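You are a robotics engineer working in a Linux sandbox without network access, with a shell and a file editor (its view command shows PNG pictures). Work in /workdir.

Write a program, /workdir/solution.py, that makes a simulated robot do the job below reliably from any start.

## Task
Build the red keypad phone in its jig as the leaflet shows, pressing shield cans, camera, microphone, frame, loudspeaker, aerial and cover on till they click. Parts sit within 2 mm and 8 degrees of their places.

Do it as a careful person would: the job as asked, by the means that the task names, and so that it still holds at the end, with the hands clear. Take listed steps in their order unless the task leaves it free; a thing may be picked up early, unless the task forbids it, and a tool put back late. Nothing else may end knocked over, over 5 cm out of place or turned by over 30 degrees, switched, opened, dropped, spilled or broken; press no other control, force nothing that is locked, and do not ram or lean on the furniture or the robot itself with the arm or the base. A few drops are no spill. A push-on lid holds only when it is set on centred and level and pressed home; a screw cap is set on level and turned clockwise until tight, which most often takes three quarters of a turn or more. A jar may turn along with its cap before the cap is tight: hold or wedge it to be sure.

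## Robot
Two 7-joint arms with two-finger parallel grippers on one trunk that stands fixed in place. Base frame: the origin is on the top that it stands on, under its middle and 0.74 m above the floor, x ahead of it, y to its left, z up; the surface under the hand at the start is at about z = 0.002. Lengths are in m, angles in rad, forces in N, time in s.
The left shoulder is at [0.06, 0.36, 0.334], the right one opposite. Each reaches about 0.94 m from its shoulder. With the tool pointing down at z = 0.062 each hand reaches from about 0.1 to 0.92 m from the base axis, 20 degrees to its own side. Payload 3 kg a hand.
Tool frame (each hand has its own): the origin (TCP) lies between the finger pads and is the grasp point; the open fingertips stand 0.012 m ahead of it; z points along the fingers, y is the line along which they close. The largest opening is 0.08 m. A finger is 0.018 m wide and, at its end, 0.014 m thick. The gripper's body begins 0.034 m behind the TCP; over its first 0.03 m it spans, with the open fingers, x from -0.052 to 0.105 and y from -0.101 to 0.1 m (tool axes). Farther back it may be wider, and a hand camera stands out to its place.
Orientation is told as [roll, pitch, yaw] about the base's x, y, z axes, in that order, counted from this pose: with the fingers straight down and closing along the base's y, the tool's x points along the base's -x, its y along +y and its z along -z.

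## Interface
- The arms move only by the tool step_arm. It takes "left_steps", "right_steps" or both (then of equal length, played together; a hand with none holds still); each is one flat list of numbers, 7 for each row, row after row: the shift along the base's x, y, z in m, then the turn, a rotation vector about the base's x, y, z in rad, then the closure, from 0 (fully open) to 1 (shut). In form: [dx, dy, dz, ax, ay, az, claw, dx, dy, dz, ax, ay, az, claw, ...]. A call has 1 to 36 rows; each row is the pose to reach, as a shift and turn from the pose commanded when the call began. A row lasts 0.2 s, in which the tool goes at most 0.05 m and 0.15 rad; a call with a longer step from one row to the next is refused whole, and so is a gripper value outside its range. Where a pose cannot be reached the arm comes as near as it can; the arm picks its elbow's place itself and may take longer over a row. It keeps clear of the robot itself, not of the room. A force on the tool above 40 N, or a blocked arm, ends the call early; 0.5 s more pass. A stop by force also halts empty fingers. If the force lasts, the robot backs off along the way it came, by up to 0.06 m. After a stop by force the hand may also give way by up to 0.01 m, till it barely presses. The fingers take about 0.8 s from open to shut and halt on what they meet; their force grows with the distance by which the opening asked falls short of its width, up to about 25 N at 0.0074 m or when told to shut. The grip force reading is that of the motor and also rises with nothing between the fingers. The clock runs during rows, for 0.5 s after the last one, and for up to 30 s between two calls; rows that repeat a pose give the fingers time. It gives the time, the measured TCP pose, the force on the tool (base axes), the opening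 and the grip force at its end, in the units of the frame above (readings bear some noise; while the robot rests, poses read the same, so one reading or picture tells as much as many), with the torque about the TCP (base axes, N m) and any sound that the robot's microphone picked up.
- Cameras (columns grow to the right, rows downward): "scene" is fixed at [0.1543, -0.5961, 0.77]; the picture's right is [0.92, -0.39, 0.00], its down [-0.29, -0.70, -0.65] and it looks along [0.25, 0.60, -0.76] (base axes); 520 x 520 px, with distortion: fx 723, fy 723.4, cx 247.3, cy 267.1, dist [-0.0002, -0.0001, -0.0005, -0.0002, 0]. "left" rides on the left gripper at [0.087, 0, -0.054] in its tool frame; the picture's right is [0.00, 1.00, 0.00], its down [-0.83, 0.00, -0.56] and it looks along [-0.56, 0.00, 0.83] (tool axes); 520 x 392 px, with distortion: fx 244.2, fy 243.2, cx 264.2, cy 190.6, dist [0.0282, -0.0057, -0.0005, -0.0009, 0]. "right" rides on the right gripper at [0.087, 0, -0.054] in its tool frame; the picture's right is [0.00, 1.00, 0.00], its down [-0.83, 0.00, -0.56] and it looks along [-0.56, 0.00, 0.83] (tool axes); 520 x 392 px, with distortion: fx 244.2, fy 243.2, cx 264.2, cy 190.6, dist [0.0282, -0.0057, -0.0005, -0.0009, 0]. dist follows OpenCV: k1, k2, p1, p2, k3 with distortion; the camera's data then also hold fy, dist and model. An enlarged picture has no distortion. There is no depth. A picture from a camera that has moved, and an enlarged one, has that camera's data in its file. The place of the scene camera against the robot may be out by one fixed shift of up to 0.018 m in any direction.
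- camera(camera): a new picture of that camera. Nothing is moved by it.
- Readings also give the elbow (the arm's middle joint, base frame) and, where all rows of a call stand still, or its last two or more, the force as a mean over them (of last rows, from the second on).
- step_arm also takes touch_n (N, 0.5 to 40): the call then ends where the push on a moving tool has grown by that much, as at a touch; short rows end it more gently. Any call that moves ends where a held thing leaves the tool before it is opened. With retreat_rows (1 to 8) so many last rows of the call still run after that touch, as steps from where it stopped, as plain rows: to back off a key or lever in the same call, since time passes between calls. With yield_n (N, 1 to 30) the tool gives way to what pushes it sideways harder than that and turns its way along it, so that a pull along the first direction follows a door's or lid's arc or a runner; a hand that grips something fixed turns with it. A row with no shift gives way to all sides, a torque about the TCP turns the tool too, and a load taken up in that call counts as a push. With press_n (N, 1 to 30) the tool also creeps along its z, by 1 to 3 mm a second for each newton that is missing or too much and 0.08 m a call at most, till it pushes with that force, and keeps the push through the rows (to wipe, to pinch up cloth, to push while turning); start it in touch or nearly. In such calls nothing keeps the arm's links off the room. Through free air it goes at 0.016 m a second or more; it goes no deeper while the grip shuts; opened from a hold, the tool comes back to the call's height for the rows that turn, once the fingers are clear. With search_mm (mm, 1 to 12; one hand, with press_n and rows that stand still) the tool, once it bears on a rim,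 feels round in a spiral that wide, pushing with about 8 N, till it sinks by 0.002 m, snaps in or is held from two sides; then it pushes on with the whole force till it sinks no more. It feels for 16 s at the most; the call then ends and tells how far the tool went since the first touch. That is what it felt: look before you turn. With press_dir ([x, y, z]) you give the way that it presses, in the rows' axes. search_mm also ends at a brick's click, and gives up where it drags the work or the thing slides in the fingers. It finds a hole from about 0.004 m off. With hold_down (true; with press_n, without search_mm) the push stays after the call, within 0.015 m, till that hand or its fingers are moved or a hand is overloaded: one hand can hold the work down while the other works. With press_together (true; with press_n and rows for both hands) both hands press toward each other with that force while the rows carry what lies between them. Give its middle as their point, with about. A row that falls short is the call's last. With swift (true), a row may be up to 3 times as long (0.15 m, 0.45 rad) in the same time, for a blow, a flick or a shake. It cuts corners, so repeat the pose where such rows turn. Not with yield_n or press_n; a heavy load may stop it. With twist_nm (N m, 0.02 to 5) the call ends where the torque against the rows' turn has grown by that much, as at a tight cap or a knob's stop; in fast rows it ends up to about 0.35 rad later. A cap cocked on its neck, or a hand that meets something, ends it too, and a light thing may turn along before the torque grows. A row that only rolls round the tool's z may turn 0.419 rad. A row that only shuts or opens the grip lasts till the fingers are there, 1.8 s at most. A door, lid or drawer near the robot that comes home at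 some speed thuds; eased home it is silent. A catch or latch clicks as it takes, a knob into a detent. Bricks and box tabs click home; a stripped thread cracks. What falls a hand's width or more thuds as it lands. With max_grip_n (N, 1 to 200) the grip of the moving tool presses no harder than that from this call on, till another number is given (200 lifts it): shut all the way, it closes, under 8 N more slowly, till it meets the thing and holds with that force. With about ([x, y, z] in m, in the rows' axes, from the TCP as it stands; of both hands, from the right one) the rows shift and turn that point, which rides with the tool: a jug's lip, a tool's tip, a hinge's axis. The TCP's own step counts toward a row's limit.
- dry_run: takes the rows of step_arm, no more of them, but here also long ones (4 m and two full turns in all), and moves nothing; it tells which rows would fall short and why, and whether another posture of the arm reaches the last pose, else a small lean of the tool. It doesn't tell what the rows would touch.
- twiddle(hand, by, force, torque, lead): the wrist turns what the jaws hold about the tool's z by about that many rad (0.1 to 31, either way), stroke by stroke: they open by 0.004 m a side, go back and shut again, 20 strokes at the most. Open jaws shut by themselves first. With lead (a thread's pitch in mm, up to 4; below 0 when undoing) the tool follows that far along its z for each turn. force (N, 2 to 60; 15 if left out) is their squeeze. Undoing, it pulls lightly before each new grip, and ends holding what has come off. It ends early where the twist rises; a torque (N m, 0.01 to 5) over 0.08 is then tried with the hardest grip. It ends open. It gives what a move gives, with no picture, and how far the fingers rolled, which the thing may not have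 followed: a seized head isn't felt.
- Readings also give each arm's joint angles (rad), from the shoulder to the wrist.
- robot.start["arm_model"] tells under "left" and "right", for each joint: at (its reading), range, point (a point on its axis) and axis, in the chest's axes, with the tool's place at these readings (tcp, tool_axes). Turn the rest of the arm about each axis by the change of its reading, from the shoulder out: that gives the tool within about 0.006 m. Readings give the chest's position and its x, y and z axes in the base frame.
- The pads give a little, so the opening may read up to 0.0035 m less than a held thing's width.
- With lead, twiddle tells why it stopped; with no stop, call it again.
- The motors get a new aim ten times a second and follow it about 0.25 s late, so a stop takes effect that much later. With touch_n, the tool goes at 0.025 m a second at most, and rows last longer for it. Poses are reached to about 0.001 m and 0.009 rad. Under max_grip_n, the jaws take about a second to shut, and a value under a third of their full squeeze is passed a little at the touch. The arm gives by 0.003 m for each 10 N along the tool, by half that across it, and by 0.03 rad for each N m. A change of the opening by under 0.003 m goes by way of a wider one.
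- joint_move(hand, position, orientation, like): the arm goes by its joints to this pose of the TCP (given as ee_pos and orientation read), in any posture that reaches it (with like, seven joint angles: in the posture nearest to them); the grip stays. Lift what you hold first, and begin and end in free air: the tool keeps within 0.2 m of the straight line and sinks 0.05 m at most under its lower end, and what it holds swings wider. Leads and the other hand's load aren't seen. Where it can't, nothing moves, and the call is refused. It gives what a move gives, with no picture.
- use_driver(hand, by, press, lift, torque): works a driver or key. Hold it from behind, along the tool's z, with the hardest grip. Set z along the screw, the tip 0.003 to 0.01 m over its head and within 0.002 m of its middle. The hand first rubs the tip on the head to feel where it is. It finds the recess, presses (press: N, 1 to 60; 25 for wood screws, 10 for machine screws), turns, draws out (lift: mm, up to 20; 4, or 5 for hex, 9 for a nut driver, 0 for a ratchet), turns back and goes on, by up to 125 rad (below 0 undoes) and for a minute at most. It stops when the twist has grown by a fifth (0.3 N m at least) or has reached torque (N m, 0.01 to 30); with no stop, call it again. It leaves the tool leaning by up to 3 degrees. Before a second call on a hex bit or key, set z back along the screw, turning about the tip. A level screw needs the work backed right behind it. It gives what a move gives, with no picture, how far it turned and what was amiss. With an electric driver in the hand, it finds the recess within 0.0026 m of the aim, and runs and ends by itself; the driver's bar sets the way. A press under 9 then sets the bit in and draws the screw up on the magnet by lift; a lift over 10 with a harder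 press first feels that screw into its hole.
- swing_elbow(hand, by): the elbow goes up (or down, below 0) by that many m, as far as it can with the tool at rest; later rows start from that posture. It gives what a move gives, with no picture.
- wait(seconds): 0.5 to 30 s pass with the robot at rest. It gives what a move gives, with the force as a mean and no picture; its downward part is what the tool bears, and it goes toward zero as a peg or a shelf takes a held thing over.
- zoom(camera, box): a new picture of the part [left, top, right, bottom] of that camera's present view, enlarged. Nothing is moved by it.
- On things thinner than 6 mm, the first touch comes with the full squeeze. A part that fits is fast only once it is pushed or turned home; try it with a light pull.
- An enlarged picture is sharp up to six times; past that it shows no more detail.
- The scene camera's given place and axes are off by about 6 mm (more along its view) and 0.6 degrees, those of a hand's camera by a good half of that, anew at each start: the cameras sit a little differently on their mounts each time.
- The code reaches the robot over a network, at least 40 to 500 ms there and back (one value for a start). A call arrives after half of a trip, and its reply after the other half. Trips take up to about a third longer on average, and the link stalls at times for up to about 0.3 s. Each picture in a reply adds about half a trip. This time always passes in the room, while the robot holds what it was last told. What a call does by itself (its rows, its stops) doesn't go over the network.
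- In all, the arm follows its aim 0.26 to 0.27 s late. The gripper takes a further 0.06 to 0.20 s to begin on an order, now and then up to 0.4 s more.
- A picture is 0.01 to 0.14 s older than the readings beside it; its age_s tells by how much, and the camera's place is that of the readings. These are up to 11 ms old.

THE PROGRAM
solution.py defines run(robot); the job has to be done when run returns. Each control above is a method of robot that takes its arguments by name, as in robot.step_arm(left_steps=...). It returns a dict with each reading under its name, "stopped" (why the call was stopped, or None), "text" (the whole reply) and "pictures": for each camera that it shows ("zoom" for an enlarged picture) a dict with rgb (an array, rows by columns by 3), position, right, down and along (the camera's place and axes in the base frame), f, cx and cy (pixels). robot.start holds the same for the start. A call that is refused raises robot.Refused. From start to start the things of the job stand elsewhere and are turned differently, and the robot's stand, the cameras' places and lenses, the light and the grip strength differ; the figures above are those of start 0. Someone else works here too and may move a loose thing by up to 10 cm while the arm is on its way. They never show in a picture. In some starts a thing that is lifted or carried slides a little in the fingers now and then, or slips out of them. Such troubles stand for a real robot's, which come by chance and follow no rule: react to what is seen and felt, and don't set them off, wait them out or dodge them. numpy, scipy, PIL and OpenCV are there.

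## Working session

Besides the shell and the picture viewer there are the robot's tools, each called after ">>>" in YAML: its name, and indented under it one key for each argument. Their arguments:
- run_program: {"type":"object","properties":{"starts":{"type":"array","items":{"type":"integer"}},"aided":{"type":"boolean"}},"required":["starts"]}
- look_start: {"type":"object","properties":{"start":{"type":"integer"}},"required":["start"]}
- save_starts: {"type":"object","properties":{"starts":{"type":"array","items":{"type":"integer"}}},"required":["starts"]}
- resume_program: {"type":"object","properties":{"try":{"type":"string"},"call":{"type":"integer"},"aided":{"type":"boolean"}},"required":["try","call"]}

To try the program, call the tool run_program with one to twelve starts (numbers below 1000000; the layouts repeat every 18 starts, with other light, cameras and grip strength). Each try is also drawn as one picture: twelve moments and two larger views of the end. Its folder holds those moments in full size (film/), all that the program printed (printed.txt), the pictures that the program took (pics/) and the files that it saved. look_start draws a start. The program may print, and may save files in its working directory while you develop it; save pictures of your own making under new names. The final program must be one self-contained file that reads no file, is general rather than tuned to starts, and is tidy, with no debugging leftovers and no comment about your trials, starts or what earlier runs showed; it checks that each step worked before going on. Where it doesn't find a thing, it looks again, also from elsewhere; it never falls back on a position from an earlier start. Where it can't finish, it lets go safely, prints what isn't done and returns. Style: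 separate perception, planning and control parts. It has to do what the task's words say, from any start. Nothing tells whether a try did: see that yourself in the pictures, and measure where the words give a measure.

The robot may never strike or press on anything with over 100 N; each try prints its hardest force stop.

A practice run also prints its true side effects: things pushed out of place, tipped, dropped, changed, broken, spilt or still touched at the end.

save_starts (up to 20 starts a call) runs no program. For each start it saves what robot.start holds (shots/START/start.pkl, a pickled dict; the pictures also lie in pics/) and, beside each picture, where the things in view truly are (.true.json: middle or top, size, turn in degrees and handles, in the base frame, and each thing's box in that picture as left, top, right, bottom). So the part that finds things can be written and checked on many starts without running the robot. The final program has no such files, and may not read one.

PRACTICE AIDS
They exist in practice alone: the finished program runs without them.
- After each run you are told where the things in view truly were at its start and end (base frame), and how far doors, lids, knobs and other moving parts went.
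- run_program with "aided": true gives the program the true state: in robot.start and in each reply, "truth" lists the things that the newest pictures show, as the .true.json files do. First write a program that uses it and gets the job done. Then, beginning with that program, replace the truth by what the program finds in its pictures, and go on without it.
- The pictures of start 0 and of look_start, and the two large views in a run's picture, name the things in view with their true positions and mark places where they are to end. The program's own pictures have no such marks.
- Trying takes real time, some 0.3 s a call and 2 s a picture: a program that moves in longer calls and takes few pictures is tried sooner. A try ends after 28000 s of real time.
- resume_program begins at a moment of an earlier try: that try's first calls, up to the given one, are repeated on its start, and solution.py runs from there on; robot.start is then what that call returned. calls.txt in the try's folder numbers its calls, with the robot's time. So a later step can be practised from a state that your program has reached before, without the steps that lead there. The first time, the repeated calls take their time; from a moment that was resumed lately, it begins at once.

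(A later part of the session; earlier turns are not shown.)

```bash
cd /workdir && wc -l src/*.py && cat src/h_job.py
```

```text
   107 src/a_base.py
   291 src/b_models.py
   127 src/b_parts.py
   285 src/c_see.py
   191 src/d_find.py
   315 src/d_survey.py
    95 src/e_kin.py
   286 src/f_plan.py
   474 src/f_task.py
   301 src/g_hand.py
   505 src/h_job.py
  2977 total
# ======================================================================================
# The job
# ======================================================================================

WALLS = (425.0, 525.0)  # the far and the left wall are no nearer than this to the jig's middle
LEAFLET = 170.0  # nor is the leaflet's foot
MOST_TRIES = 16  # for each part
CLOSE_LOOK = 190.0  # the camera's height when it first searches round the place where a part was lost
STEEP_VIEW, SIDE_VIEW = (205, 0.17), (115, 0.7)  # the camera's height over a thing, and its angle to the vertical


class Builder:
    def __init__(self, robot):
        self.link, self.room, self.bench = Link(robot), Room(), Bench()
        self.arms = Arms(self.link, self.room)

    # ---------------------------------------------------------------- looking round

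    def assume_room(self, far_wall, left_wall, leaflet):
        slope = LEAFLET_SLOPE * (self.room.ground[..., 0] - leaflet)
        self.room.furnish(far_wall, left_wall, np.clip(slope, 0, TALLEST))

    def overview(self, x, y, height=STATION_HEIGHT):
        """A wide picture of the bench round the spot, and enlarged ones."""
        choice = station(self.arms.free(), x, y, height)
        if choice is None:
            raise Trouble("no hand gets to a place to look from")
        hand = self.arms.use(choice[0])
        hand.open_up()
        hand.go(choice[1])
        return hand.overview()

    @staticmethod
    def sheet(tiles):
        eye = tiles[0].camera[:3, 3]
        return Sheet(tiles, eye + [10, 0, 0], np.array([0.65, 0.88]) * eye[2], eye[2] / 620)

    def survey(self):
        """Finds the jig, looks at the whole bench, calibrates the cameras, and finds all that lies there."""
        left, right = (hand.tool[1, 3] for hand in self.arms.hands)
        for hand in self.arms.hands:
            hand.shift((min(0, 400 - hand.tool[0, 3]), 0, 380 - hand.tool[2, 3]))
        self.assume_room(690, max(left + 150, 530), 430)
        self.arms.choose_parking((300, (left + right) / 2))
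        looks = []
        for aside in (50, -200, 250, 50):
            look = self.attempt(self.overview, 250, (left + right) / 2 + aside)
            looks += [look] if look else []
            if look and self.bench.find_jig([self.sheet(look[1])]):
                break
        else:
            raise Trouble("the jig is not to be seen")
        x, y = self.bench.jig.pose[:2, 3]
        self.assume_room(x + WALLS[0], y + WALLS[1], x + LEAFLET)
        self.arms.choose_parking((x, y))
        looks += filter(None, [self.attempt(self.overview, x + dx, y + dy) for dx, dy in STATIONS[:-1]])
        self.calibrate()
        self.bench.take_stock([self.sheet(tiles) for _, tiles in looks])
        self.bench.ground = Ground([wide for wide, _ in looks])
        heights = self.bench.ground.tall_things(self.bench.things(), self.room.ground)
        self.room.furnish(x + WALLS[0], y + WALLS[1], heights)
        return True

    def look_at_jig(self, hand, T):
        self.arms.use(hand).go(T)
        if not len(hand.eye.blues):
            hand.zoom(PICTURE / 2, 1)
        return hand.look(self.bench.jig.pose[:3, 3] + 10 * UP, 75)

    def calibrate(self):
        """Calibrates the cameras on the jig. A hand that hardly gets round the jig is kept for need."""
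        jig = self.bench.jig
        rounds = {hand: calibration_poses(hand, jig) for hand in self.arms.free()}
        enough = min(9, max(map(len, rounds.values())))
        for hand in sorted(rounds, key=lambda hand: hand.reluctance):
            poses = rounds[hand] if len(rounds[hand]) >= enough or self.arms.unfit else []
            views = list(filter(None, [self.attempt(self.look_at_jig, hand, T) for T in poses]))
            result = calibrate(jig.model, jig.pose, views) if len(views) > 2 else None
            log("calibrated", hand.side, len(views), result and (desc(result.pose), "sup %.2f" % result.support), (inverse(NOMINAL_MOUNT) @ hand.eye.mount)[:3, 3], 1000 * rotvec(inverse(NOMINAL_MOUNT) @ hand.eye.mount), "%.4f" % hand.eye.focal_gain, np.std(hand.eye.differences or [[0]], axis=0)[:3])
            keep("calibration_" + hand.side, views, jig=jig.pose)
            if result and result.support > 0.5:
                jig.pose = result.pose
            else:
                self.arms.unfit.append(hand)
                hand.reluctance += 20

    def search(self, part):
        """Takes the next lead for a part that is not where it was thought to be, or looks for new ones."""
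        if part.leads:
            part.pose = part.leads.pop(0)
            return
        middle, last = self.bench.jig.pose[:2, 3], part.pose
        near = middle if last is None else last[:2, 3]
        spots = sorted(middle + np.array(STATIONS), key=lambda spot: np.linalg.norm(spot - near))
        sheets = []
        for spot in [(*near, CLOSE_LOOK)] * (last is not None) + spots:
            look = self.attempt(self.overview, *spot)
            if look:
                sheets.insert(0, self.sheet(look[1]))
                if self.bench.find_part(part, sheets[:1], 0.5) > 0.5:
                    return
        if not self.bench.find_part(part, sheets, 0.2):
            raise Trouble(f"the {part.name} is not to be seen")

    # ---------------------------------------------------------------- measuring

    @staticmethod
    def look_from(hand, point, yaw, height, slant, unlike=None):
        T = vantage(hand, point, yaw, height, slant, unlike)
        if T is None:
            raise Trouble(f"the {hand.side} hand cannot look there")
        hand.go(T)

    @staticmethod
    def look_at(hand, part, T, spare=3.0):
        return hand.look(apply(T, (0, 0, part.model.size[2] / 2)), min(1.1 * part.model.radius + spare, 70 + spare))

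    def update(self, part, hand):
        """Corrects a loose part's pose by a look from where the hand is."""
        merit, T = locate(part.model, part.pose, self.look_at(hand, part, part.pose, 14))
        log("   neighbour", part.name, "%.2f" % merit, desc(inverse(part.pose) @ T))
        if merit > 0.25:
            part.pose = T

    def pin_down(self, part, hand, yaw):
        """Measures a loose part from two sides. Returns the pictures; None if they do not show it clearly."""
        thought = part.pose
        yaw += (0, 1.6, -1.6)[len(part.misses) % 3]
        hand.open_up()
        self.look_from(hand, thought[:3, 3], yaw, STEEP_VIEW[0], max(STEEP_VIEW[1], part.model.radius / 260))
        views = [self.look_at(hand, part, thought, 14)]
        merit, T = self.bench.lead_at(part, thought, views[0])
        log("   steep %.2f" % merit, desc(inverse(thought) @ T))
        keep("steep_" + part.name, views[:merit < 0.3], T=thought)
        score = 0.0
        if merit > 0.12:
            if apart(T, thought) > 10:
                views = [self.look_at(hand, part, T, 14)]
            for other in self.bench.close_to(part, T):
                self.update(other, hand)
            self.look_from(hand, T[:3, 3], yaw, *SIDE_VIEW, unlike=views[0])
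            views.append(self.look_at(hand, part, T, 10))
            model, T = self.bench.guise_at(part, T, views) if len(part.likely_guises) > 1 else (part.model, T)
            cover = self.bench.neighbours(part, T)
            result = measure(model, T, views, cover)
            score = result.score
            log("   found", "guise %d" % part.guises.index(model), desc(result.pose), "sup %.2f like %.2f" % (result.support, result.likeness), "|", truth_of(part))
            keep("found_" + part.name, views, T=T, result=result.pose)
            if score > 0.6 - 0.07 * part.doubts:
                part.model = model
                levels = part.rest, np.median(self.bench.heights_under(part, result.pose))
                T = laid_flat(model, result.pose, views, levels, cover)
                part.pose = borne_by_catch(part, model.turned_to(T, yaw_of(thought)))
                part.misses, part.doubts, part.leads = [], 0, []
                return views
        part.misses.append(thought)
        part.doubts = (part.doubts + 1) % 3 if score > 0.25 + 0.15 * part.doubts else 0
        if not part.doubts:
            self.search(part)
        return None

    def inspect(self, part):
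        """Measures a part that has been let go at its place, and the parts that carry it. False if it is not there."""
        hand, looks = self.arms.working, []
        hand.open_up()
        for height, slant in (SIDE_VIEW, STEEP_VIEW):
            if looks or apart(hand.tool, part.place) > 45 or hand.tool[2, 3] > TRAVEL_HEIGHT + 10:
                self.look_from(hand, part.place[:3, 3], hand.yaw, height, slant, looks[0][0] if looks else None)
            looks.append([self.look_at(hand, part, part.place, 6)])
            if part.model.radius < 60:
                looks[-1].append(hand.look(raised(self.bench.jig.pose, 20)[:3, 3], 62))
        keep("set_" + part.name, [*looks[0], *looks[1]], place=part.place, cover=[(p.name, p.pose) for p in self.bench.parts if p.fitted])
        part.pose = part.place
        self.bench.measure_hosts(part, looks)
        result = measure(part.model, part.place, [looks[1][0], looks[0][0]], self.bench.neighbours(part, part.place))
        seen = result.score > 0.35 and result.marks > 0.17
        part.pose = result.pose if seen else part.place
        log("   RESULT", part.name, (inverse(part.place) @ part.model.turned_to(result.pose, yaw_of(part.place)))[:3, 3], np.degrees(rotvec(inverse(part.place) @ part.model.turned_to(result.pose, yaw_of(part.place)))), "misfit %.2f %.2f" % misfit(part), "sup %.2f like %.2f marks %.2f" % (result.support, result.likeness, result.marks), "|", truth_of(part))
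        return seen

    def in_hand(self, hand, part, held):
        """The part's pose in the tool's frame."""
        view = self.look_at(hand, part, hand.tool @ held)
        result = measure_held(part.model, view, held)
        log("   held", (inverse(held) @ result.pose)[:3, 3], np.degrees(rotvec(inverse(held) @ result.pose)), "sup %.2f" % result.support, "w %.2f" % hand.opening)
        keep("held_" + part.name, [view], held=held, result=result.pose)
        return result.pose

    # ---------------------------------------------------------------- handling

    def pick(self, part, grasp):
        """Grips and lifts the part; returns its pose in the tool's frame."""
        hand, tool = grasp.hand, grasp.tool_at(part.pose)
        part.failed_grasps.append(tool)
        hand.go(hover(tool), tool, then=grasp.onward)
        hand.set_opening(grasp.opening)
        hand.move_near(backed(tool, 8))
        if not hand.settle(raised(tool, 1.3 * grasp.grounded), 0.6, grasp.leeway):
            raise Trouble(f"the fingers meet something beside the {part.name}")
        if grasp.grounded:
            hand.touch_down(1)
        view = self.look_at(hand, part, part.pose)
        cover = self.bench.neighbours(part, part.pose)
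        last = fit(part.model, part.pose, [view], 1.5, KNOWN, cover, part.pose)
        log("   before grip", (inverse(part.pose) @ last.pose)[:3, 3], "sup %.2f" % last.support, "F %.1f" % hand.push)
        if last.support < 0.4 or apart(last.pose, part.pose) > max(1.6, part.model.radius / 12):
            keep("moved_" + part.name, [view], T=part.pose)
            raise Trouble(f"the {part.name} has moved")
        lying = last.pose
        held = inverse(grasp.hold) if grasp.opening > 80 else inverse(view.tool) @ lying @ flat(0, 0, 0, grasp.turn)
        hand.set_opening(grasp.width - grasp.squeeze, rows=8)
        hand.move_near(backed(hand.tool, 10))
        if not hand.holds(grasp.width, grasp.squeeze):
            raise Trouble(f"the {part.name} is not in the fingers")
        if part.tray and lying[2, 3] > 10 and not covers(self.bench.jig.model, self.bench.jig.pose, lying[:3, 3]):
            self.bench.stands.append((part.model, at_height(levelled(lying), 13.3 - part.model.size[2])))
        return held

    def lay(self, part, grasp, held, goal):
        """Carries the part to the goal and lets it go."""
        hand, things = grasp.hand, self.bench.things(but=[part])

        def release():
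            return release_pose(part, grasp, held, goal, things, self.bench.ground)

        load = np.vstack([part.model.rim(held)[::4], finger_points(grasp.width, grasp.width)[::40]])
        hand.planner.carry(load, carrying_height(things, load, (hand.tool, release())))
        try:
            hand.rise()
            held = self.in_hand(hand, part, held)
            hand.go(hover(release(), hand.planner.floor), release(), hover(retreat(part, grasp, release())))
            hand.move_near(raised(release(), 5))
            held = self.in_hand(hand, part, held)
            if not any(hand.settle(raised(release(), spare), 0.3, 0.5) for spare in (0, 1.2, 2.4)):
                raise Trouble(f"the {part.name} meets something")
            log("   release at", (inverse(goal) @ release() @ held)[:3, 3], "F %.1f" % hand.push)
        finally:
            part.pose = hand.tool @ held @ flat(0, 0, 0, -grasp.turn)
        hand.set_opening(FULL_OPENING if grasp.roll_over else grasp.width + SPARE - 1)
        hand.planner.carry()
        if grasp.roll_over:
            part.pose = goal
        hand.move_near(retreat(part, grasp, hand.tool))

    def carry(self, part, grasp, goal):
        """Takes the part to the goal. If that fails while it is still in the fingers, it is laid back."""
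        origin = part.pose @ flat(0, 0, 0, grasp.turn)
        held = self.pick(part, grasp)
        part.clicked = False
        self.link.has_heard("snap")
        try:
            self.lay(part, grasp, held, goal)
        except Trouble:
            if grasp.hand.holds(grasp.width, grasp.squeeze):
                self.lay(part, grasp, held, origin)
            else:
                part.placed = part.face_up and misfit(part)[0] < 3
                self.bench.drop(part)
            raise
        part.failed_grasps.pop()

    def plan(self, part, ways, start, goal):
        things = self.bench.things(but=[part])
        self.room.strew(things, self.bench.ground)
        return best_grasp(part, ways, start, goal, self.arms.free(), things, self.bench.ground)

    def places_on_mat(self, part, near, margin):
        return free_places(part, near, margin, self.bench.things(but=[part]), self.bench.ground, self.room)

    def plan_tip(self, part):
        """A grasp that tips the part over, and a free place on the mat for it to fall on."""
        goals = self.places_on_mat(part, part.pose, 32) if self.plan(part, tipping_grasps, part.pose, None) else ()
        plans = (plan for goal in goals for plan in [(self.plan(part, tipping_grasps, part.pose, goal), goal)] if plan[0])
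        return min(itertools.islice(plans, 4), key=lambda plan: plan[0].cost, default=(None, None))

    def plan_aside(self, part):
        """A grasp and a free place on the mat from which the part can be fitted, or else tipped over."""
        ways, onward = (fitting_grasps, part.place) if part.face_up else (tipping_grasps, None)
        for lifts in (plain_grasps, cramped_grasps):
            for goal in self.places_on_mat(part, part.place, 22) if self.plan(part, lifts, part.pose, None) else ():
                grasp = self.plan(part, ways, goal, onward) and self.plan(part, lifts, part.pose, goal)
                if grasp:
                    return grasp, goal
        return None, None

    def move(self, part, aside=False):
        """Takes the part to its place, or else to the mat. Tells whether it has gone to its place."""
        views, seen_by = None, []
        for _ in range(10):
            if part.pose is None:
                self.search(part)
            if views and part.face_up and part.clicked and lies_in_place(part):
                return True
            grasp, goal = None, part.mouth
            if not aside:
                grasp, goal = (self.plan(part, fitting_grasps, part.pose, goal), goal) if part.face_up else self.plan_tip(part)
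            direct = grasp is not None and part.face_up
            part.handled |= bool(views) and (not grasp or grasp.hand.eye in seen_by)
            if views and not grasp and not aside and self.draw_out(part):
                return False
            if not grasp:
                grasp, goal = self.plan_aside(part)
            log("  plan", part.name, desc(part.pose), "direct" if direct else "aside", grasp and (grasp.hand.side, grasp.grip.axis, "cost %.1f open %.0f turn %.0f" % (grasp.cost, grasp.opening, np.degrees(grasp.turn)), desc(grasp.hold @ grasp.skew @ FINGERS_DOWN)))
            if views and not grasp:
                return self.shove(part)
            if views and grasp.hand.eye in seen_by:
                self.arms.use(grasp.hand)
                self.carry(part, grasp, goal)
                return direct
            views = self.pin_down(part, *self.onlooker(part, grasp))
            seen_by = [*seen_by, views[0].eye] if views else []
        raise Trouble(f"the {part.name} cannot be pinned down")

    def onlooker(self, part, grasp):
        """The hand that is to measure the part, and its yaw."""
        if grasp:
            return self.arms.use(grasp.hand), yaw_of(grasp.tool_at(part.pose) @ FINGERS_DOWN)
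        options = [(hand.reluctance, hand, vantage(hand, part.pose[:3, 3], 0.0, *SIDE_VIEW)) for hand in self.arms.free()]
        choice = cheapest([option for option in options if option[2] is not None])
        if choice is None:
            raise Trouble(f"the {part.name} is out of reach")
        return self.arms.use(choice[0]), yaw_of(choice[1] @ FINGERS_DOWN)

    def reach_for(self, choice, opening=0.0):
        """Brings the chosen hand along its way."""
        if choice is None:
            raise Trouble("no hand gets there")
        hand, *poses = choice
        self.arms.use(hand).go(*poses)
        hand.set_opening(opening)
        for T in poses[1:]:
            hand.move_near(T)
        return hand

    def touch(self, part, spot, axis):
        """Brings a hand's shut fingers just over a spot on the part."""
        things = self.bench.things(but=[part])
        return self.reach_for(fingertip_on(self.arms.free(), spot, axis, things, self.bench.ground))

    def shove(self, part):
        """Shifts a part that cannot be gripped where it lies. Tells whether it has gone to its place."""
        if part.face_up and lies_near_place(part):
            self.nudge(part)
            return True
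        ways = (self.slide_aside, self.push_aside)[::1 if self.bench.lies_on_a_part(part) else -1]
        if not any(way(part, self.bench.things(but=[part])) for way in ways):
            raise Trouble(f"there is no way to grip the {part.name}")
        return False

    def slide_aside(self, part, things):
        goal = roomier_place(part, things, self.bench.ground)
        log("  slide to", goal is not None and desc(goal))
        if goal is not None:
            self.slide(part, goal)
        return goal is not None

    def push_aside(self, part, things):
        choice, shift = pushing(part, self.arms.free(), things, self.bench.ground)
        log("  push", choice and desc(choice[-1] @ FINGERS_DOWN), shift)
        if choice:
            self.reach_for(choice).drag(shift)
            part.pose = shifted(part.pose, shift)
        return bool(choice)

    def draw_out(self, part):
        """Gets a part away from an arm's base, with its tray if it stands on one. False if there is no way to."""
        hands, tray = self.arms.free(), part.tray
        away = from_base(hands, part.pose)
        if np.linalg.norm(away) > NEAR_BASE:
            return False
        if self.bench.stands_on_tray(part):
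            return not tray.hauled and self.haul(tray, unit(away))
        choice = raking(part, hands, self.bench.things(but=[part]), self.bench.ground)
        log("  rake", choice and (choice[0].side, desc(choice[-1] @ FINGERS_DOWN)))
        if choice:
            self.rake(part, choice)
        return bool(choice)

    def rake(self, part, choice):
        """Sets one open finger down beside the part, and pushes it by closing the fingers."""
        hand, _, outside, T = choice
        along = unit((T[:3, 3] - part.pose[:3, 3]) @ T[:3, 1] * T[:3, 1])
        try:
            self.reach_for(choice, FULL_OPENING).touch_down(1)
            hand.set_opening(2 * part.model.radius + 6, rows=16)
            hand.set_opening(2 * part.model.radius + 14)
            part.pose = shifted(part.pose, (FULL_OPENING / 2 - part.model.radius - 6) * along)
        finally:
            if hand.tool[2, 3] < outside[2, 3] + 1:
                hand.shift((0, 0, 5), pace=3)
                hand.shift((outside - T)[:3, 3], pace=6)

    def haul(self, tray, away):
        """Draws the tray out by one of its empty pedestals. False if there is no way to."""
        stands = [(model, T) for model, T in self.bench.stands if model.radius < 20 and covers(tray.model, tray.pose, T[:3, 3])]
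        choice, shift = hauling(tray, stands, away, self.arms.free(), self.bench.things(but=[tray]), self.bench.ground)
        log("  haul", choice and (choice[0].side, desc(choice[-1] @ FINGERS_DOWN)), shift)
        if choice:
            tray.hauled = True
            hand = self.reach_for(choice, 28)
            hand.set_opening(0, rows=8)
            log("   pedestal", hand.opening)
            before = hand.tool
            hand.shift(shift, pace=2)
            self.bench.move_with_load(tray, shifted(tray.pose, (hand.tool - before)[:3, 3] * [1, 1, 0]))
            hand.set_opening(28)
            hand.shift((0, 0, 15), pace=5)
        return bool(choice)

    def slide(self, part, goal, wiggle=0.0):
        """Slides the part to the goal under the shut fingers."""
        start = levelled(part.pose)
        spot = part.press.spot if part.press else (0, 0, part.model.size[2])
        hand = self.touch(part, start @ pose(spot), np.argmax(part.model.size[:2]))
        hand.drag((goal[:3, 3] - start[:3, 3]) * [1, 1, 0], wrap(yaw_of(goal) - yaw_of(start)), wiggle)
        part.pose = goal

    def nudge(self, part):
        """Eases a part that lies on the rim of its pocket into it."""
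        part.pose = part.model.turned_to(part.pose, yaw_of(part.place))
        part.nudges, part.presses = part.nudges + 1, 0
        self.slide(part, part.place, wiggle=0.8)

    def press(self, part):
        """Presses the part home with the shut fingers, harder each time. Tells whether it has been heard to click."""
        spot = part.place @ pose(part.press.spot)
        spot = raised(spot, CLICK_RISE + max(0, depth_in(self.bench.laid_after(part), self.bench.ground, spot[None, :3, 3])))
        hand = self.touch(part, spot, part.press.axis)
        clicked = hand.press(part.press.force * (1 + part.presses / 2))
        hand.shift((0, 0, 8), pace=4)
        return clicked

    def seat(self, part):
        """Checks a part that was let go at its place. Tells whether it lies well; if not, it is eased in or given up."""
        seen = self.inspect(part)
        if seen and lies_in_place(part) and part.presses < 2:
            return True
        part.placed = seen and lies_near_place(part) and part.nudges % 3 < 2
        if part.placed:
            self.nudge(part)
        else:
            part.nudges += seen
            print(f"the {part.name} has not gone into its place")
        return False

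    def click(self, part):
        """Presses a part that lies in the mouth of its pocket till it clicks. Tells whether it has."""
        part.clicked = part.clicked or self.link.has_heard("snap")
        if not part.clicked and self.seat(part):
            part.clicked = self.link.has_heard("snap") or self.press(part)
            part.presses = 0 if part.clicked else part.presses + 1
            if not part.clicked:
                print(f"the {part.name} has not clicked")
        return part.clicked

    def install(self, part):
        """One try at getting the part into its place."""
        if part.pose is None:
            self.search(part)
        blocker = self.bench.blocker(part)
        if blocker:
            self.move(blocker, aside=True)
            return
        if not part.placed:
            part.placed, part.presses = self.move(part), 0
        if part.placed and (not part.press or self.click(part)) and self.seat(part):
            if part.press and (part.shaken or misfit(part)[1] > CLICK_RISE - 0.3):
                self.press(part)
            part.fitted, part.shaken = True, False
            part.pose = at_height(levelled(part.pose), part.place[2, 3])

    def attempt(self, step, *arguments):
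        """Runs a step. If it runs into trouble, or a fit has no solution, the hands let go and the result is None."""
        try:
            return step(*arguments)
        except (Trouble, ValueError) as trouble:
            log("TRACE", traceback.format_exc()) if isinstance(trouble, ValueError) else 0
            print(trouble)
            for hand in self.arms.hands:
                hand.let_go()
            return None

    def build(self):
        while self.bench.loose() and self.bench.loose()[0].tries < MOST_TRIES:
            part = self.bench.loose()[0]
            part.tries += 1
            log("==", part.name, "clock", self.link.reply["clock"])
            self.attempt(self.install, part)
            if self.link.has_knocked(self.bench.jig.pose[:3, 3], 170) | self.link.has_heard("pop"):
                print("the phone has been shaken")
                self.bench.shake()

    def finish(self):
        for hand in self.arms.hands:
            self.attempt(self.arms.park, hand)
        missing = [part.name for part in self.bench.loose()]
        print("Not fitted: " + ", ".join(missing) if missing else "The phone is built.")
        log("clock", self.link.reply["clock"])


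def run(robot):
    builder = Builder(robot)
    if builder.attempt(builder.survey):
        builder.build()
    builder.finish()
```

```bash
cd /workdir && cat src/f_task.py
```

```text
# ======================================================================================
# Planning: grasps
# ======================================================================================

FULL_OPENING, HALF_FINGER = 80.2, 8.9
SPARE = 5.0  # by which the open fingers are wider than the part
NEAR_BASE = 162.0  # nearer than this to an arm's base, a part is hard to grip
RAKE_RUN_UP = 22.0  # the hand comes in low from this far out, as an arm's base widens higher up
HAUL = 32.0  # how far a tray may be drawn out


def finger_points(narrow, wide):
    """The undersides of both fingertips, over a range of openings, in the tool's frame."""
    x = np.linspace(-HALF_FINGER, HALF_FINGER, 19)
    y = np.arange(narrow / 2, wide / 2 + 14.2, 0.7)
    x, y = (grid.ravel() for grid in np.meshgrid(x, np.r_[-y, y]))
    return np.c_[x, y, np.full(len(x), TIP)]


def depths_in(things, ground, points):
    """How deep the points lie under the top of the things or the ground; negative where they are clear."""
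    depths = ground.height_at(points) - points[:, 2]
    for model, T in things:
        if np.linalg.norm(T[:2, 3] - points[0, :2]) < model.radius + 130:
            local = apply(inverse(T), points)
            depths = np.maximum(depths, model.height_at(local) - local[:, 2])
    return depths


def depth_in(things, ground, points):
    return depths_in(things, ground, points).max()


def backed(T, distance):
    return shifted(T, -distance * T[:3, 2])


def hover(T, height=TRAVEL_HEIGHT):
    return at_height(backed(T, 10), max(height, T[2, 3] + 8))


def carrying_height(things, points, tools):
    """The height of the TCP at which the points, in the frame of each of the tool poses, pass over all things."""
    top = max(top_of(model, T) for model, T in things)
    return max(top, 18) + 5 - min((points @ T[2, :3]).min() for T in tools)


def turned_about(point, turn):
    return pose(point) @ pose(turn=turn) @ pose(-np.array(point))


def leaned(T, lean, inset=2.0):
    """The tool's pose T, leaned so that a point near the fingertips' lower corner takes the place of their middle.

    A positive lean lifts the camera; a negative one draws the back of the hand away.
    """
    return T @ pose((0, 0, TIP), (0, lean, 0)) @ pose((np.clip(lean / 0.3, -1, 1) * (HALF_FINGER - inset), 0, -TIP))


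@dataclass
class Grasp:
    grip: Grip
    width: float
    opening: float
    turn: float  # by which a symmetric part is taken round
    hold: np.ndarray  # the tool's pose on the turned part, once that is in the fingers
    skew: np.ndarray  # from there to the tool's pose while the fingers close
    cost: float
    hand: object = None
    onward: tuple = ()  # the tool poses over and at the goal
    grounded: bool = False  # the part is so thin that the fingertips must touch what it lies on
    leeway: float = 0.6  # for the height at which the fingertips land
    roll_over: float = 0.0  # by which the part is tipped before it is let go

    @property
    def squeeze(self):
        """By how much the opening asked for falls short of the width; the fingers are never told to shut."""
        return min(self.grip.squeeze, self.width - 4.3)

    def tool_at(self, T):
        return T @ flat(0, 0, 0, self.turn) @ self.hold @ self.skew


def tool_on(grip, shift, tip, flip):
    """The tool's pose square on a part, with the fingertips at the height tip."""
    if grip.axis == ACROSS:
        return tool_down(0, shift, tip + TIP, flip + np.pi / 2)
    return tool_down(shift, 0, tip + TIP, flip)


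def fitting_grasps(part, _):
    """The ways to hold a part for fitting it. Skewed ones keep the hand's body off a thing beside the part."""
    symmetry = part.model.symmetry or 8
    for (rank, grip), step, flip in itertools.product(enumerate(part.grips), range(symmetry), (0, np.pi)):
        width, turn = part.model.size[grip.axis], 2 * np.pi * step / symmetry
        for shift in grip.shifts:
            hold = tool_on(grip, shift, grip.tip, flip)
            dislike = (abs(shift) - abs(grip.shifts[0])) / 10 + 3 * rank + 5 * bool(step and part.tray)
            yield Grasp(grip, width, width + SPARE, turn, hold, np.eye(4), dislike)
            yield Grasp(grip, width, width + SPARE / 2, turn, hold, np.eye(4), dislike + 3)
            for side, roll in itertools.product((-1, 1), (0, 0.05, 0.1)) if part.model.radius > 60 else ():
                skew = turned_about((0, 0, TIP), (side * roll, 0, 0)) @ pose((0, side * (37.5 - width / 2), 0))
                yield Grasp(grip, width, FULL_OPENING, turn, hold, skew, dislike + 2 + 20 * roll)
        hold = leaned(tool_on(grip, 0, grip.tip, flip), -0.3)
        yield Grasp(grip, width, width + SPARE, turn, hold, np.eye(4), 3 * rank + 5 * bool(step and part.tray) + 4)


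def leaning_grasps(part, T):
    """The ways for a part that lies aslant or out of easy reach. They only serve to lay it on the mat."""
    for grip, flip in itertools.product(part.grips, (0, np.pi)):
        width, length = part.model.size[[grip.axis, 1 - grip.axis]]
        x, y, z = -(T @ tool_on(grip, 0, 0, flip))[2, :3]
        roll, pitch = -np.arcsin(y), np.arctan2(x, z)  # these would set the tool upright
        leans = np.r_[np.radians([0, -15, 15, -26, 30, -34, 44, 48, 52]), [pitch, pitch / 2] if abs(pitch) > 0.04 else []]
        shifts = (0, -length / 3, length / 3) if length > 15 or tilt_of(T) > 0.04 else (0,)
        for shift, lean, share in itertools.product(shifts, leans, (0, 0.5, 1) if abs(roll) > 0.04 else (0,)):
            askew = share * roll
            hold = leaned(tool_on(grip, shift, min(part.model.size[2] - 4.5, 1), flip), lean)
            skew = turned_about((0, 0, TIP), (askew, 0, 0)) @ pose((0, 0, abs(askew) * width / 2))
            dislike = 1 + 4 * abs(lean - pitch) + 12 * abs(askew) + abs(shift) / 5
            yield Grasp(grip, width * np.cos(askew), width + SPARE + 1, 0.0, hold, skew, dislike)


def cramped_grasps(part, T):
    """The ways for a part that lies close to other things: askew, and with only the edge of the pads."""
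    frame = inverse(T) @ levelled(T)
    rim = part.model.rim(inverse(frame))
    shares = (0, -0.5, 0.5, -1, 1) + (-1.4, 1.4) * bool(part.model.symmetry)
    for axis, twist, share in itertools.product((ACROSS, ALONG), np.radians(range(-36, 37, 12)), shares):
        width, length = part.model.size[[axis, 1 - axis]]
        shift = share * np.clip(length / 2 - 1, HALF_FINGER - 2, 30)
        tool = flat(0, 0, 0, twist) @ tool_on(Grip(axis, 0), shift, rim[:, 2].min() - 0.5, 0)
        x, y, _ = apply(inverse(tool), rim).T
        met = y[np.abs(x) < HALF_FINGER + 1]
        span = np.ptp(met) if len(met) else 0
        if 6 < width < 70 and -1 < span - width < 7:
            grip = Grip(axis, 0, squeeze=3 + max(span - width, 0))
            for flip, spare in itertools.product((0, np.pi), (SPARE, SPARE / 2)):
                hold = frame @ tool @ flat(0, met.min() + span / 2, 0, flip)
                dislike = 6 + 8 * abs(twist) * (part.model.symmetry > 0) + 3 * share**2 - spare
                yield Grasp(grip, span, span + spare, 0.0, hold, np.eye(4), dislike)


def holder_grasps(part):
    """The circuit board can also be lifted by its SIM holder."""
    if any(patch is SIM_HOLDER for patch in part.model.patches):
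        middle, width = SIM_HOLDER.outline.mean(0), np.ptp(SIM_HOLDER.outline[:, ACROSS])
        grip = Grip(ACROSS, part.model.patches[0].z + 0.7, block=SIM_HOLDER)
        for flip in (0, np.pi):
            yield Grasp(grip, width, width + SPARE, 0.0, tool_on(grip, middle[ALONG], grip.tip, flip), np.eye(4), 5)


def plain_grasps(part, T):
    return [*fitting_grasps(part, T), *leaning_grasps(part, T), *holder_grasps(part)]


def tipping_grasps(part, _):
    """The ways to tip a part over: the hand leans one way to grip it, and the other way to let it go."""
    for grip, flip, lean in itertools.product(part.grips, (0, np.pi), np.radians([-29, -22, -8])):
        width, length, height = part.model.size[[grip.axis, 1 - grip.axis, 2]]
        angle = np.radians(80) if height > length else min(np.radians(100) + np.arctan(height / length), np.radians(90) - lean)
        hold = leaned(tool_on(grip, 0, grip.tip, flip), lean)
        yield Grasp(grip, width, width + SPARE, 0.0, hold, np.eye(4), 10 * (1 + 2 * lean + height / length) + 1, roll_over=angle)


def pad_contact(block, axis, tool):
    """The area of the pad that meets less of the block; the tool's pose is in the part's frame."""
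    low, high = block.outline.min(0), block.outline.max(0)
    sides = np.mgrid[low[axis]:high[axis]:2j, low[1 - axis] + 0.25:high[1 - axis]:0.5, 0.1:block.z:0.2].reshape(3, 2, -1).T
    x, _, z = apply(inverse(tool), sides[..., [axis, 1 - axis, 2]]).T
    return 0.1 * np.sum((np.abs(x) < HALF_FINGER) & (z < TIP) & (z > -5.3), axis=1).min()


def make_room(part, grasp, T, things, ground):
    """Raises the grasp until the fingers clear all round the part at T. Tells how much of a full hold is left."""
    tool, axis, block = grasp.tool_at(T), grasp.grip.axis, grasp.grip.block or part.model.patches[0]
    depth = depth_in(things, ground, apply(tool, finger_points(grasp.width, grasp.opening + 1) * [1.1, 1, 1]))
    grasp.grounded, grasp.leeway = block.z < 2 and depth > -0.3, 0.3 if 2 < block.z < 4.2 else 0.6
    lift = depth - 0.1 if grasp.grounded else max(0, depth + (0.3 if block.z < 4.6 else 0.9))
    ample = min(part.model.size[1 - axis], 14) * min(block.z, 2.2)
    full = np.clip(pad_contact(block, axis, grasp.hold @ grasp.skew), 0.7 * ample, ample)
    grasp.hold = raised(grasp.hold, lift / T[2, 2])
    share = min(1, pad_contact(block, axis, grasp.hold @ grasp.skew) / full)
    grasp.cost += 0.3 * lift + 10 * (1 - share)
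    grasp.cost += sum(4 for failed in part.failed_grasps if np.abs(failed - tool)[:3, :3].max() < 0.2)
    return share


def tipped_pose(part, grasp, held, T):
    """Where the tool lets go of a part that is to fall over on to T. It stands on its far edge, if the hand gets that low."""
    tool = T @ grasp.hold @ pose(turn=(0, grasp.roll_over, 0))
    ahead, rim = np.cross(UP, tool[:3, 1]), part.model.rim(tool @ held) - T[:3, 3]
    edge = rim[rim[:, 2].argmin()]
    hand = (apply(tool, HAND_BALLS[:, :3])[:, 2] - HAND_BALLS[:, 3]).min() - T[2, 3] - ROOM_MARGIN - 1
    fingers = apply(tool, FINGER_CORNERS)[:, 2].min() - T[2, 3]
    length = part.model.size[1 - grasp.grip.axis]
    return shifted(tool, (length / 2 - edge @ ahead) * ahead + (1 - min(edge[2], hand, fingers)) * UP)


def retreat(part, grasp, release):
    """Where the open hand goes from the part. One that is tipped falls its way, so it draws back."""
    return backed(release, 5 + 0.8 * part.model.size[1 - grasp.grip.axis]) if grasp.roll_over else raised(release, 12)


def release_pose(part, grasp, held, T, things, ground):
    """Where the tool lets go of a part that is to lie at T; held is the part's pose in the tool's frame."""
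    if grasp.roll_over:
        return tipped_pose(part, grasp, held, T)
    exact = T @ inverse(held)
    turn = rotvec(exact @ inverse(levelled_tool(exact)))
    lean = tilt_of(grasp.hold @ FINGERS_DOWN)
    limit = max(0.35, lean - 0.3) if part.model.radius > 20 or lean > 0.1 else 0.0
    tool = pose(turn=turn * min(1, limit / (np.linalg.norm(turn) + 1e-9))) @ levelled_tool(exact)
    tool = shifted(tool, T[:3, 3] - (tool @ held)[:3, 3])
    outline = part.model.patches[0].outline
    sag = T[2, 3] - apply(tool @ held, np.c_[outline, 0 * outline[:, 0]])[:, 2].min()
    depth = depth_in(things, ground, apply(tool, finger_points(grasp.width, grasp.width + SPARE)))
    return raised(tool, max(depth, sag - 0.5) + 0.5)


def best_grasp(part, ways, start, goal, hands, things, ground):
    """The cheapest of the ways to take the part from start to goal; None if there is none. The goal may be None."""
    best, bound, least = None, 30.0, 0.65 if ways is fitting_grasps else 0.2
    grasps = [grasp for grasp in ways(part, start) if make_room(part, grasp, start, things, ground) > least]
    for grasp in sorted(grasps, key=lambda grasp: grasp.cost):
        if grasp.cost >= bound:
            break
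        tool = grasp.tool_at(start)
        if goal is not None:
            release = release_pose(part, grasp, inverse(grasp.hold), goal, things, ground)
            grasp.onward = hover(release), release
            if grasp.roll_over:
                grasp.onward += (retreat(part, grasp, release),)
            else:
                grasp.cost += 0.6 * ((release @ inverse(grasp.hold))[2, 3] - goal[2, 3])
        for hand in hands:
            cost = grasp.cost + hand.reluctance
            cost += hand.planner.effort([hover(tool), tool], grasp.onward) if cost < bound else 0
            if cost < bound:
                best, bound = replace(grasp, hand=hand, cost=cost), cost
    return best


def roomier_place(part, things, ground):
    """The nearest pose to which a hemmed-in part can be slid so that the fingers get round it; None if there is none."""
    things = [(model, T) for model, T in things if apart(T, part.pose) < model.radius + part.model.radius + 50]
    foot = part.model.rim(flat(0, 0, 0.8))
    steps = np.mgrid[-24:25:1.5, -24:25:1.5, -1.6:1.61:0.1].reshape(3, -1).T
    steps = steps[np.argsort(np.linalg.norm(steps * [1, 1, 10], axis=1))]
    for spare in (SPARE + 6, SPARE + 1.5):
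        fingers = [apply(tool_on(grip, 0, max(grip.tip, 0.8), 0), finger_points(width, width + spare)[::2])
                   for grip in part.grips for width in [part.model.size[grip.axis]]]
        for x, y, turn in steps:
            T = levelled(part.pose) @ flat(x, y, 0, turn)
            if (all(depth_in(things, ground, apply(between(levelled(part.pose), T, share), foot)) < 0 for share in (1, 0.5))
                    and any(depth_in(things, ground, apply(T, points)) < 0 for points in fingers)):
                return T if np.any([x, y, round(turn, 3)]) else None
    return None


def is_grippable(part, T, hands, things, ground):
    """Whether an upright hand gets round the part at T."""
    for grasp in leaning_grasps(part, T):
        if tilt_of(grasp.tool_at(T) @ FINGERS_DOWN) < 0.05 and make_room(part, grasp, T, things, ground) > 0.5:
            if any(hand.planner.effort([grasp.tool_at(T)]) < 15 for hand in hands):
                return True
    return False


def way_out(part, along, hands, things, ground):
    """How far a part has to be pushed along the line for a hand to get round it; None if something is in the way."""
    foot = part.model.rim(raised(part.pose, 1.0))
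    bedded = max(depth_in(things, ground, foot) + 0.5, 0)
    for distance in np.arange(6, 190, 6):
        there = foot + distance * along
        if depth_in(things, ground, there) > bedded or not hands[0].planner.is_open(there):
            return None
        T = shifted(part.pose, (distance - 6) * along)
        floor = depths_in(things, ground, part.model.rim(T) * [1, 1, 0])
        T = T if np.ptp(floor) > 0.5 else at_height(levelled(T), floor.max())
        if distance % 12 == 0 and is_grippable(part, T, hands, things, ground):
            return distance
    return None


def pushes(part, hands, things, ground):
    """The ways to push a part to where it can be gripped, as (cost, pose of the shut fingers beside it, shift)."""
    sole = finger_points(0, 1.5)[::2] * [1.1, 1, 1]
    for eighth in range(8):
        line = flat(*part.pose[:2, 3], 0, yaw_of(part.pose) + eighth * np.pi / 4)
        distance, rim = way_out(part, line[:3, 0], hands, things, ground), part.model.rim(inverse(line) @ part.pose)
        width = np.ptp(rim[:, 1])
        for quarter, aside in itertools.product((0, 1), width * np.array([0, -0.12, 0.12, -0.25, 0.25])) if distance else ():
            ahead, across = np.roll(sole[:, :2].max(0), quarter)
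            met = rim[np.abs(rim[:, 1] - aside) < across - 1]
            T = line @ tool_down(met[:, 0].min() - ahead - 1.5, aside, TIP, quarter * np.pi / 2)
            floors = [depth_in(things, ground, apply(shifted(T, gone * line[:3, 0]), sole)) for gone in range(0, distance + 12, 9)]
            met = met[(met[:, 0] < met[:, 0].min() + 3) & (met[:, 2] > floors[0] + 0.6)]
            if len(met) and max(floors) < floors[0] + 0.3:
                cost = distance / 20 + 4 * (eighth % 2) + 20 * abs(met[:, 1].mean()) / width + 8 / across
                yield cost, raised(T, floors[0] + 1.2), (distance + 2) * line[:3, 0]


def pushing(part, hands, things, ground):
    """For a part that cannot be gripped where it lies: a hand with its way to beside the part, and the shift."""
    for _, beside, shift in sorted(pushes(part, hands, things, ground), key=lambda push: push[0]):
        poses = [beside @ flat(0, 0, 0, flip) for flip in (0, np.pi)]
        choice = cheapest([(hand.reluctance, hand, hover(T), T) for T in poses for hand in hands
                           if hand.planner.effort([T]) + hand.planner.effort([shifted(T, shift)]) < 22])
        if choice:
            return choice, shift
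    return None, None


def fingertip_on(hands, spot, axis, things, ground):
    """A hand and its way to just over a spot, for setting the shut fingers on it.

    They stand side by side along the axis, or at need in another way that keeps them clear of the things.
    """
    options = []
    for hand, eighth, lean in itertools.product(hands, range(8), (0, -0.3)):
        yaw = eighth * np.pi / 4 + (np.pi / 2 if axis == ACROSS else 0)
        cost = hand.reluctance + abs(wrap(yaw_of(spot) + yaw - hand.yaw)) / 3 - 12 * lean + 8 * bool(eighth % 4)
        T = leaned(spot @ tool_down(0, 0, TIP + 1.2, yaw), lean, inset=0)
        if eighth % 4 == 0 or depth_in(things, ground, apply(T, finger_points(0, 0))) < -0.7:
            options.append((cost, hand, hover(T), T))
    return cheapest(options)


def from_base(hands, T):
    """The level way to T from the nearest arm's base."""
    return min(((T[:3, 3] - hand.planner.kinematics.shoulder) * [1, 1, 0] for hand in hands), key=np.linalg.norm)


def drift(part, aim, along):
    """The way that a part goes when a finger pushes it along a line through the aim: square to the side that is met."""
    model = part.model
    met = np.argmin(unit((model.rim(part.pose) - aim) * [1, 1, 0]) @ along)
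    return -part.pose[:3, :3] @ model.normals[model.owners == 0][met]


def raking(part, hands, things, ground):
    """For a part that lies too near an arm's base: a hand, and its way to set one of the open fingers beside the part.

    Closing the fingers then pushes the part away from the base.
    """
    middle, foot = part.pose[:3, 3], part.model.rim(raised(part.pose, 0.8))
    sweep, options = finger_points(part.model.size[:2].max(), FULL_OPENING)[::3], []
    away = unit(from_base(hands, part.pose))
    for turn, outward in itertools.product(np.radians(range(-72, 73, 12)), (0, 2, 4)):
        aim, along = middle + outward * away, apply(flat(0, 0, 0, turn), away)
        way, spot = drift(part, aim, along), aim + along * (((foot - aim) @ along).min() - 2)
        if way @ away > 0 and all(depth_in(things, ground, foot + gone * unit(way + along)) < 0 for gone in (10, 20, 32)):
            for side, lean in itertools.product((-1, 1), (0, -0.3, 0.6, 0.8, 0.86)):
                T = tool_down(*spot + (TIP + 1.5) * UP, np.arctan2(along[1], along[0]) - side * np.pi / 2)
                T = leaned(T, lean, inset=0) @ pose((0, side * FULL_OPENING / 2, 0))
                outside = shifted(T, RAKE_RUN_UP * away + 3 * UP)
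                if all(depth_in(things, ground, apply(there, sweep)) < -1 for there in (T, outside)):
                    cost = abs(lean) + 3 * abs(turn) - 3 * way @ along + outward
                    options += [(cost + hand.reluctance, hand, hover(outside), outside, T) for hand in hands]
    return cheapest(options)


def hauling(tray, stands, away, hands, things, ground):
    """For drawing a tray away from an arm's base by one of its empty pedestals: a hand with its way there, and the shift."""
    rim = tray.model.rim(raised(tray.pose, -3))
    others = [(model, T) for model, T in things if not covers(tray.model, tray.pose, T[:3, 3], -10)]
    for turn in (0, 0.4, -0.4, 0.8, -0.8):
        shift = HAUL * apply(flat(0, 0, 0, turn), away)
        if all(depth_in(others, ground, rim + share * shift) < 0 and hands[0].planner.is_open(rim + share * shift)
               for share in (0.6, 1.2)):
            grips = [at_height(T @ tool_down(0, 0, 0, yaw), TRAY_TOP + 2 + TIP) for _, T in stands for yaw in np.arange(4) * np.pi / 2]
            return cheapest([(hand.reluctance + apart(T, tray.pose) / 20, hand, hover(T), T) for T in grips for hand in hands
                             if hand.planner.effort([shifted(T, shift)]) < 15]), shift
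    return None, None


def free_places(part, near, margin, things, ground, room):
    """Some poses on the bare blue mat with a margin round the part, well apart and the nearest first."""
    bare = ground.blue_mat & (room.distance(ground.points) > 15)
    for model, T in things:
        bare &= ~covers(model, T, ground.points, 3)
    half = part.model.size[:2] / 2 + np.where(part.model.size[:2] < 80, margin, margin - 18)
    patch = np.mgrid[-1:1:13j, -1:1:13j, 0:1].reshape(3, -1).T * [*half, 0]
    spots, given = ground.points[::6, ::6][bare[::6, ::6]], []
    for spot, quarter in itertools.product(spots[np.argsort(np.linalg.norm(spots - near[:3, 3], axis=1))], (0, 1, -1, 2)):
        T = flat(*spot, yaw_of(near) + quarter * np.pi / 2)
        if len(given) < 32 and all(apart(T, before) > 50 for turn, before in given if turn == quarter):
            if bare[ground.cell_of(apply(T, patch))].all():
                given.append((quarter, T))
                yield T


# ======================================================================================
# Planning: where to look from, and where to wait
# ======================================================================================

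STATION_HEIGHT = 340.0
STATIONS = [(130, -30), (130, 250), (-70, 250), (-70, -310), (130, -310), (-70, -30)]  # from the jig's middle


def camera_at(position, yaw, pitch=0.0):
    T = flat(0, 0, 0, yaw) @ pose(turn=(0, pitch, 0)) @ FINGERS_DOWN
    return shifted(T, position - apply(T, NOMINAL_MOUNT[:3, 3]))


def cheapest(options):
    """Of (cost, hand, tool poses...) options, the hand and poses that are best once the arm's effort is added."""
    best, bound = None, np.inf
    for cost, hand, *poses in sorted(options, key=lambda option: option[0]):
        if cost < bound:
            cost += hand.planner.effort(poses)
            if cost < bound:
                best, bound = (hand, *poses), cost
    return best


def station(hands, x, y, height):
    """A hand and its pose for a wide look down on the spot."""
    options = []
    for hand, dx, yaw in itertools.product(hands, (0, 30, -40), (0, -0.45, 0.45)):
        T = camera_at(np.array([x + dx, y, height]), yaw, 0.42)
        far = np.linalg.norm(T[:2, 3] - hand.planner.kinematics.shoulder[:2])
        options.append((abs(dx) / 30 + 2 * abs(yaw) + min(hand.reluctance, 1) + far / 300, hand, T))
    return cheapest(options)


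def vantage(hand, point, yaw, height, slant, unlike=None):
    """A pose from which the camera sees the point from about this height and angle to the vertical.

    The line of sight differs from that of the view named unlike.
    """
    options = []
    for turn, lower, tip, pitch, aside in itertools.product(
            (0, -0.5, 0.5, -1, 1, -1.6, 1.6, -2.3, 2.3, np.pi), (0, 0.2, -0.3), (0, -0.2, 0.25), (0, 0.3, 0.55, -0.2),
            (0, -0.55, 0.55) if slant < 0.4 else (0,)):
        sight = apply(flat(0, 0, 0, yaw + turn), (-np.tan(slant + tip), aside, 1))
        T = camera_at(point + height * (1 - lower) * sight, yaw + turn, pitch)
        if (T[2, 3] > TRAVEL_HEIGHT - 1 and 0.1 < slant + tip + pitch < 1.05
                and (unlike is None or unit(sight) @ unit(unlike.camera[:3, 3] - point) < 0.93)):
            options.append((2 * abs(turn) + 8 * (abs(lower) + abs(tip) + abs(pitch) + abs(aside)), hand, T))
    best = cheapest(options)


def calibration_poses(hand, jig):
    """Near and far looks at the jig from many sides."""
    towards = jig.pose[:3, 3] - hand.planner.kinematics.shoulder
    poses = []
    for i, turn in enumerate(np.linspace(-2.5, 2.5, 11)):
        yaw = np.arctan2(towards[1], towards[0]) + turn
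        for height, slant in [(205, 0.17), (115, 0.65)][::1 if i % 2 else -1] + [(150, 0.85)]:
            back = np.array([np.cos(yaw), np.sin(yaw), 0]) * np.tan(slant)
            T = camera_at(jig.pose[:3, 3] + height * (UP - back), yaw)
            if hand.planner.effort([T]) < 7.5:
                poses.append(T)
                break
    return poses


def parking(hand, work):
    """A pose and a posture to wait in, which leave the other arm room over the place of work."""
    planner, options = hand.planner, []
    x, y, _ = planner.kinematics.shoulder
    column = np.array([[(*work, z, 60) for z in (100, 200, 300)]])
    for angle, height in itertools.product(np.radians([60, 45, 30, 15, 0, -15]), (430, 600)):
        T = tool_down(x + 320 * np.cos(angle), y + np.sign(y) * 320 * np.sin(angle), height, np.sign(y) * angle)
        q, cost = planner.postures(T)
        if len(q):
            crowding = np.maximum(120 - gaps(planner.body(q[cost.argmin()])[0][:, None], column), 0).sum()
            options.append((cost.min() - 2 * angle + height / 500 + crowding / 30, T, q[cost.argmin()]))
    return min(options, key=lambda option: option[0])[1:]
```

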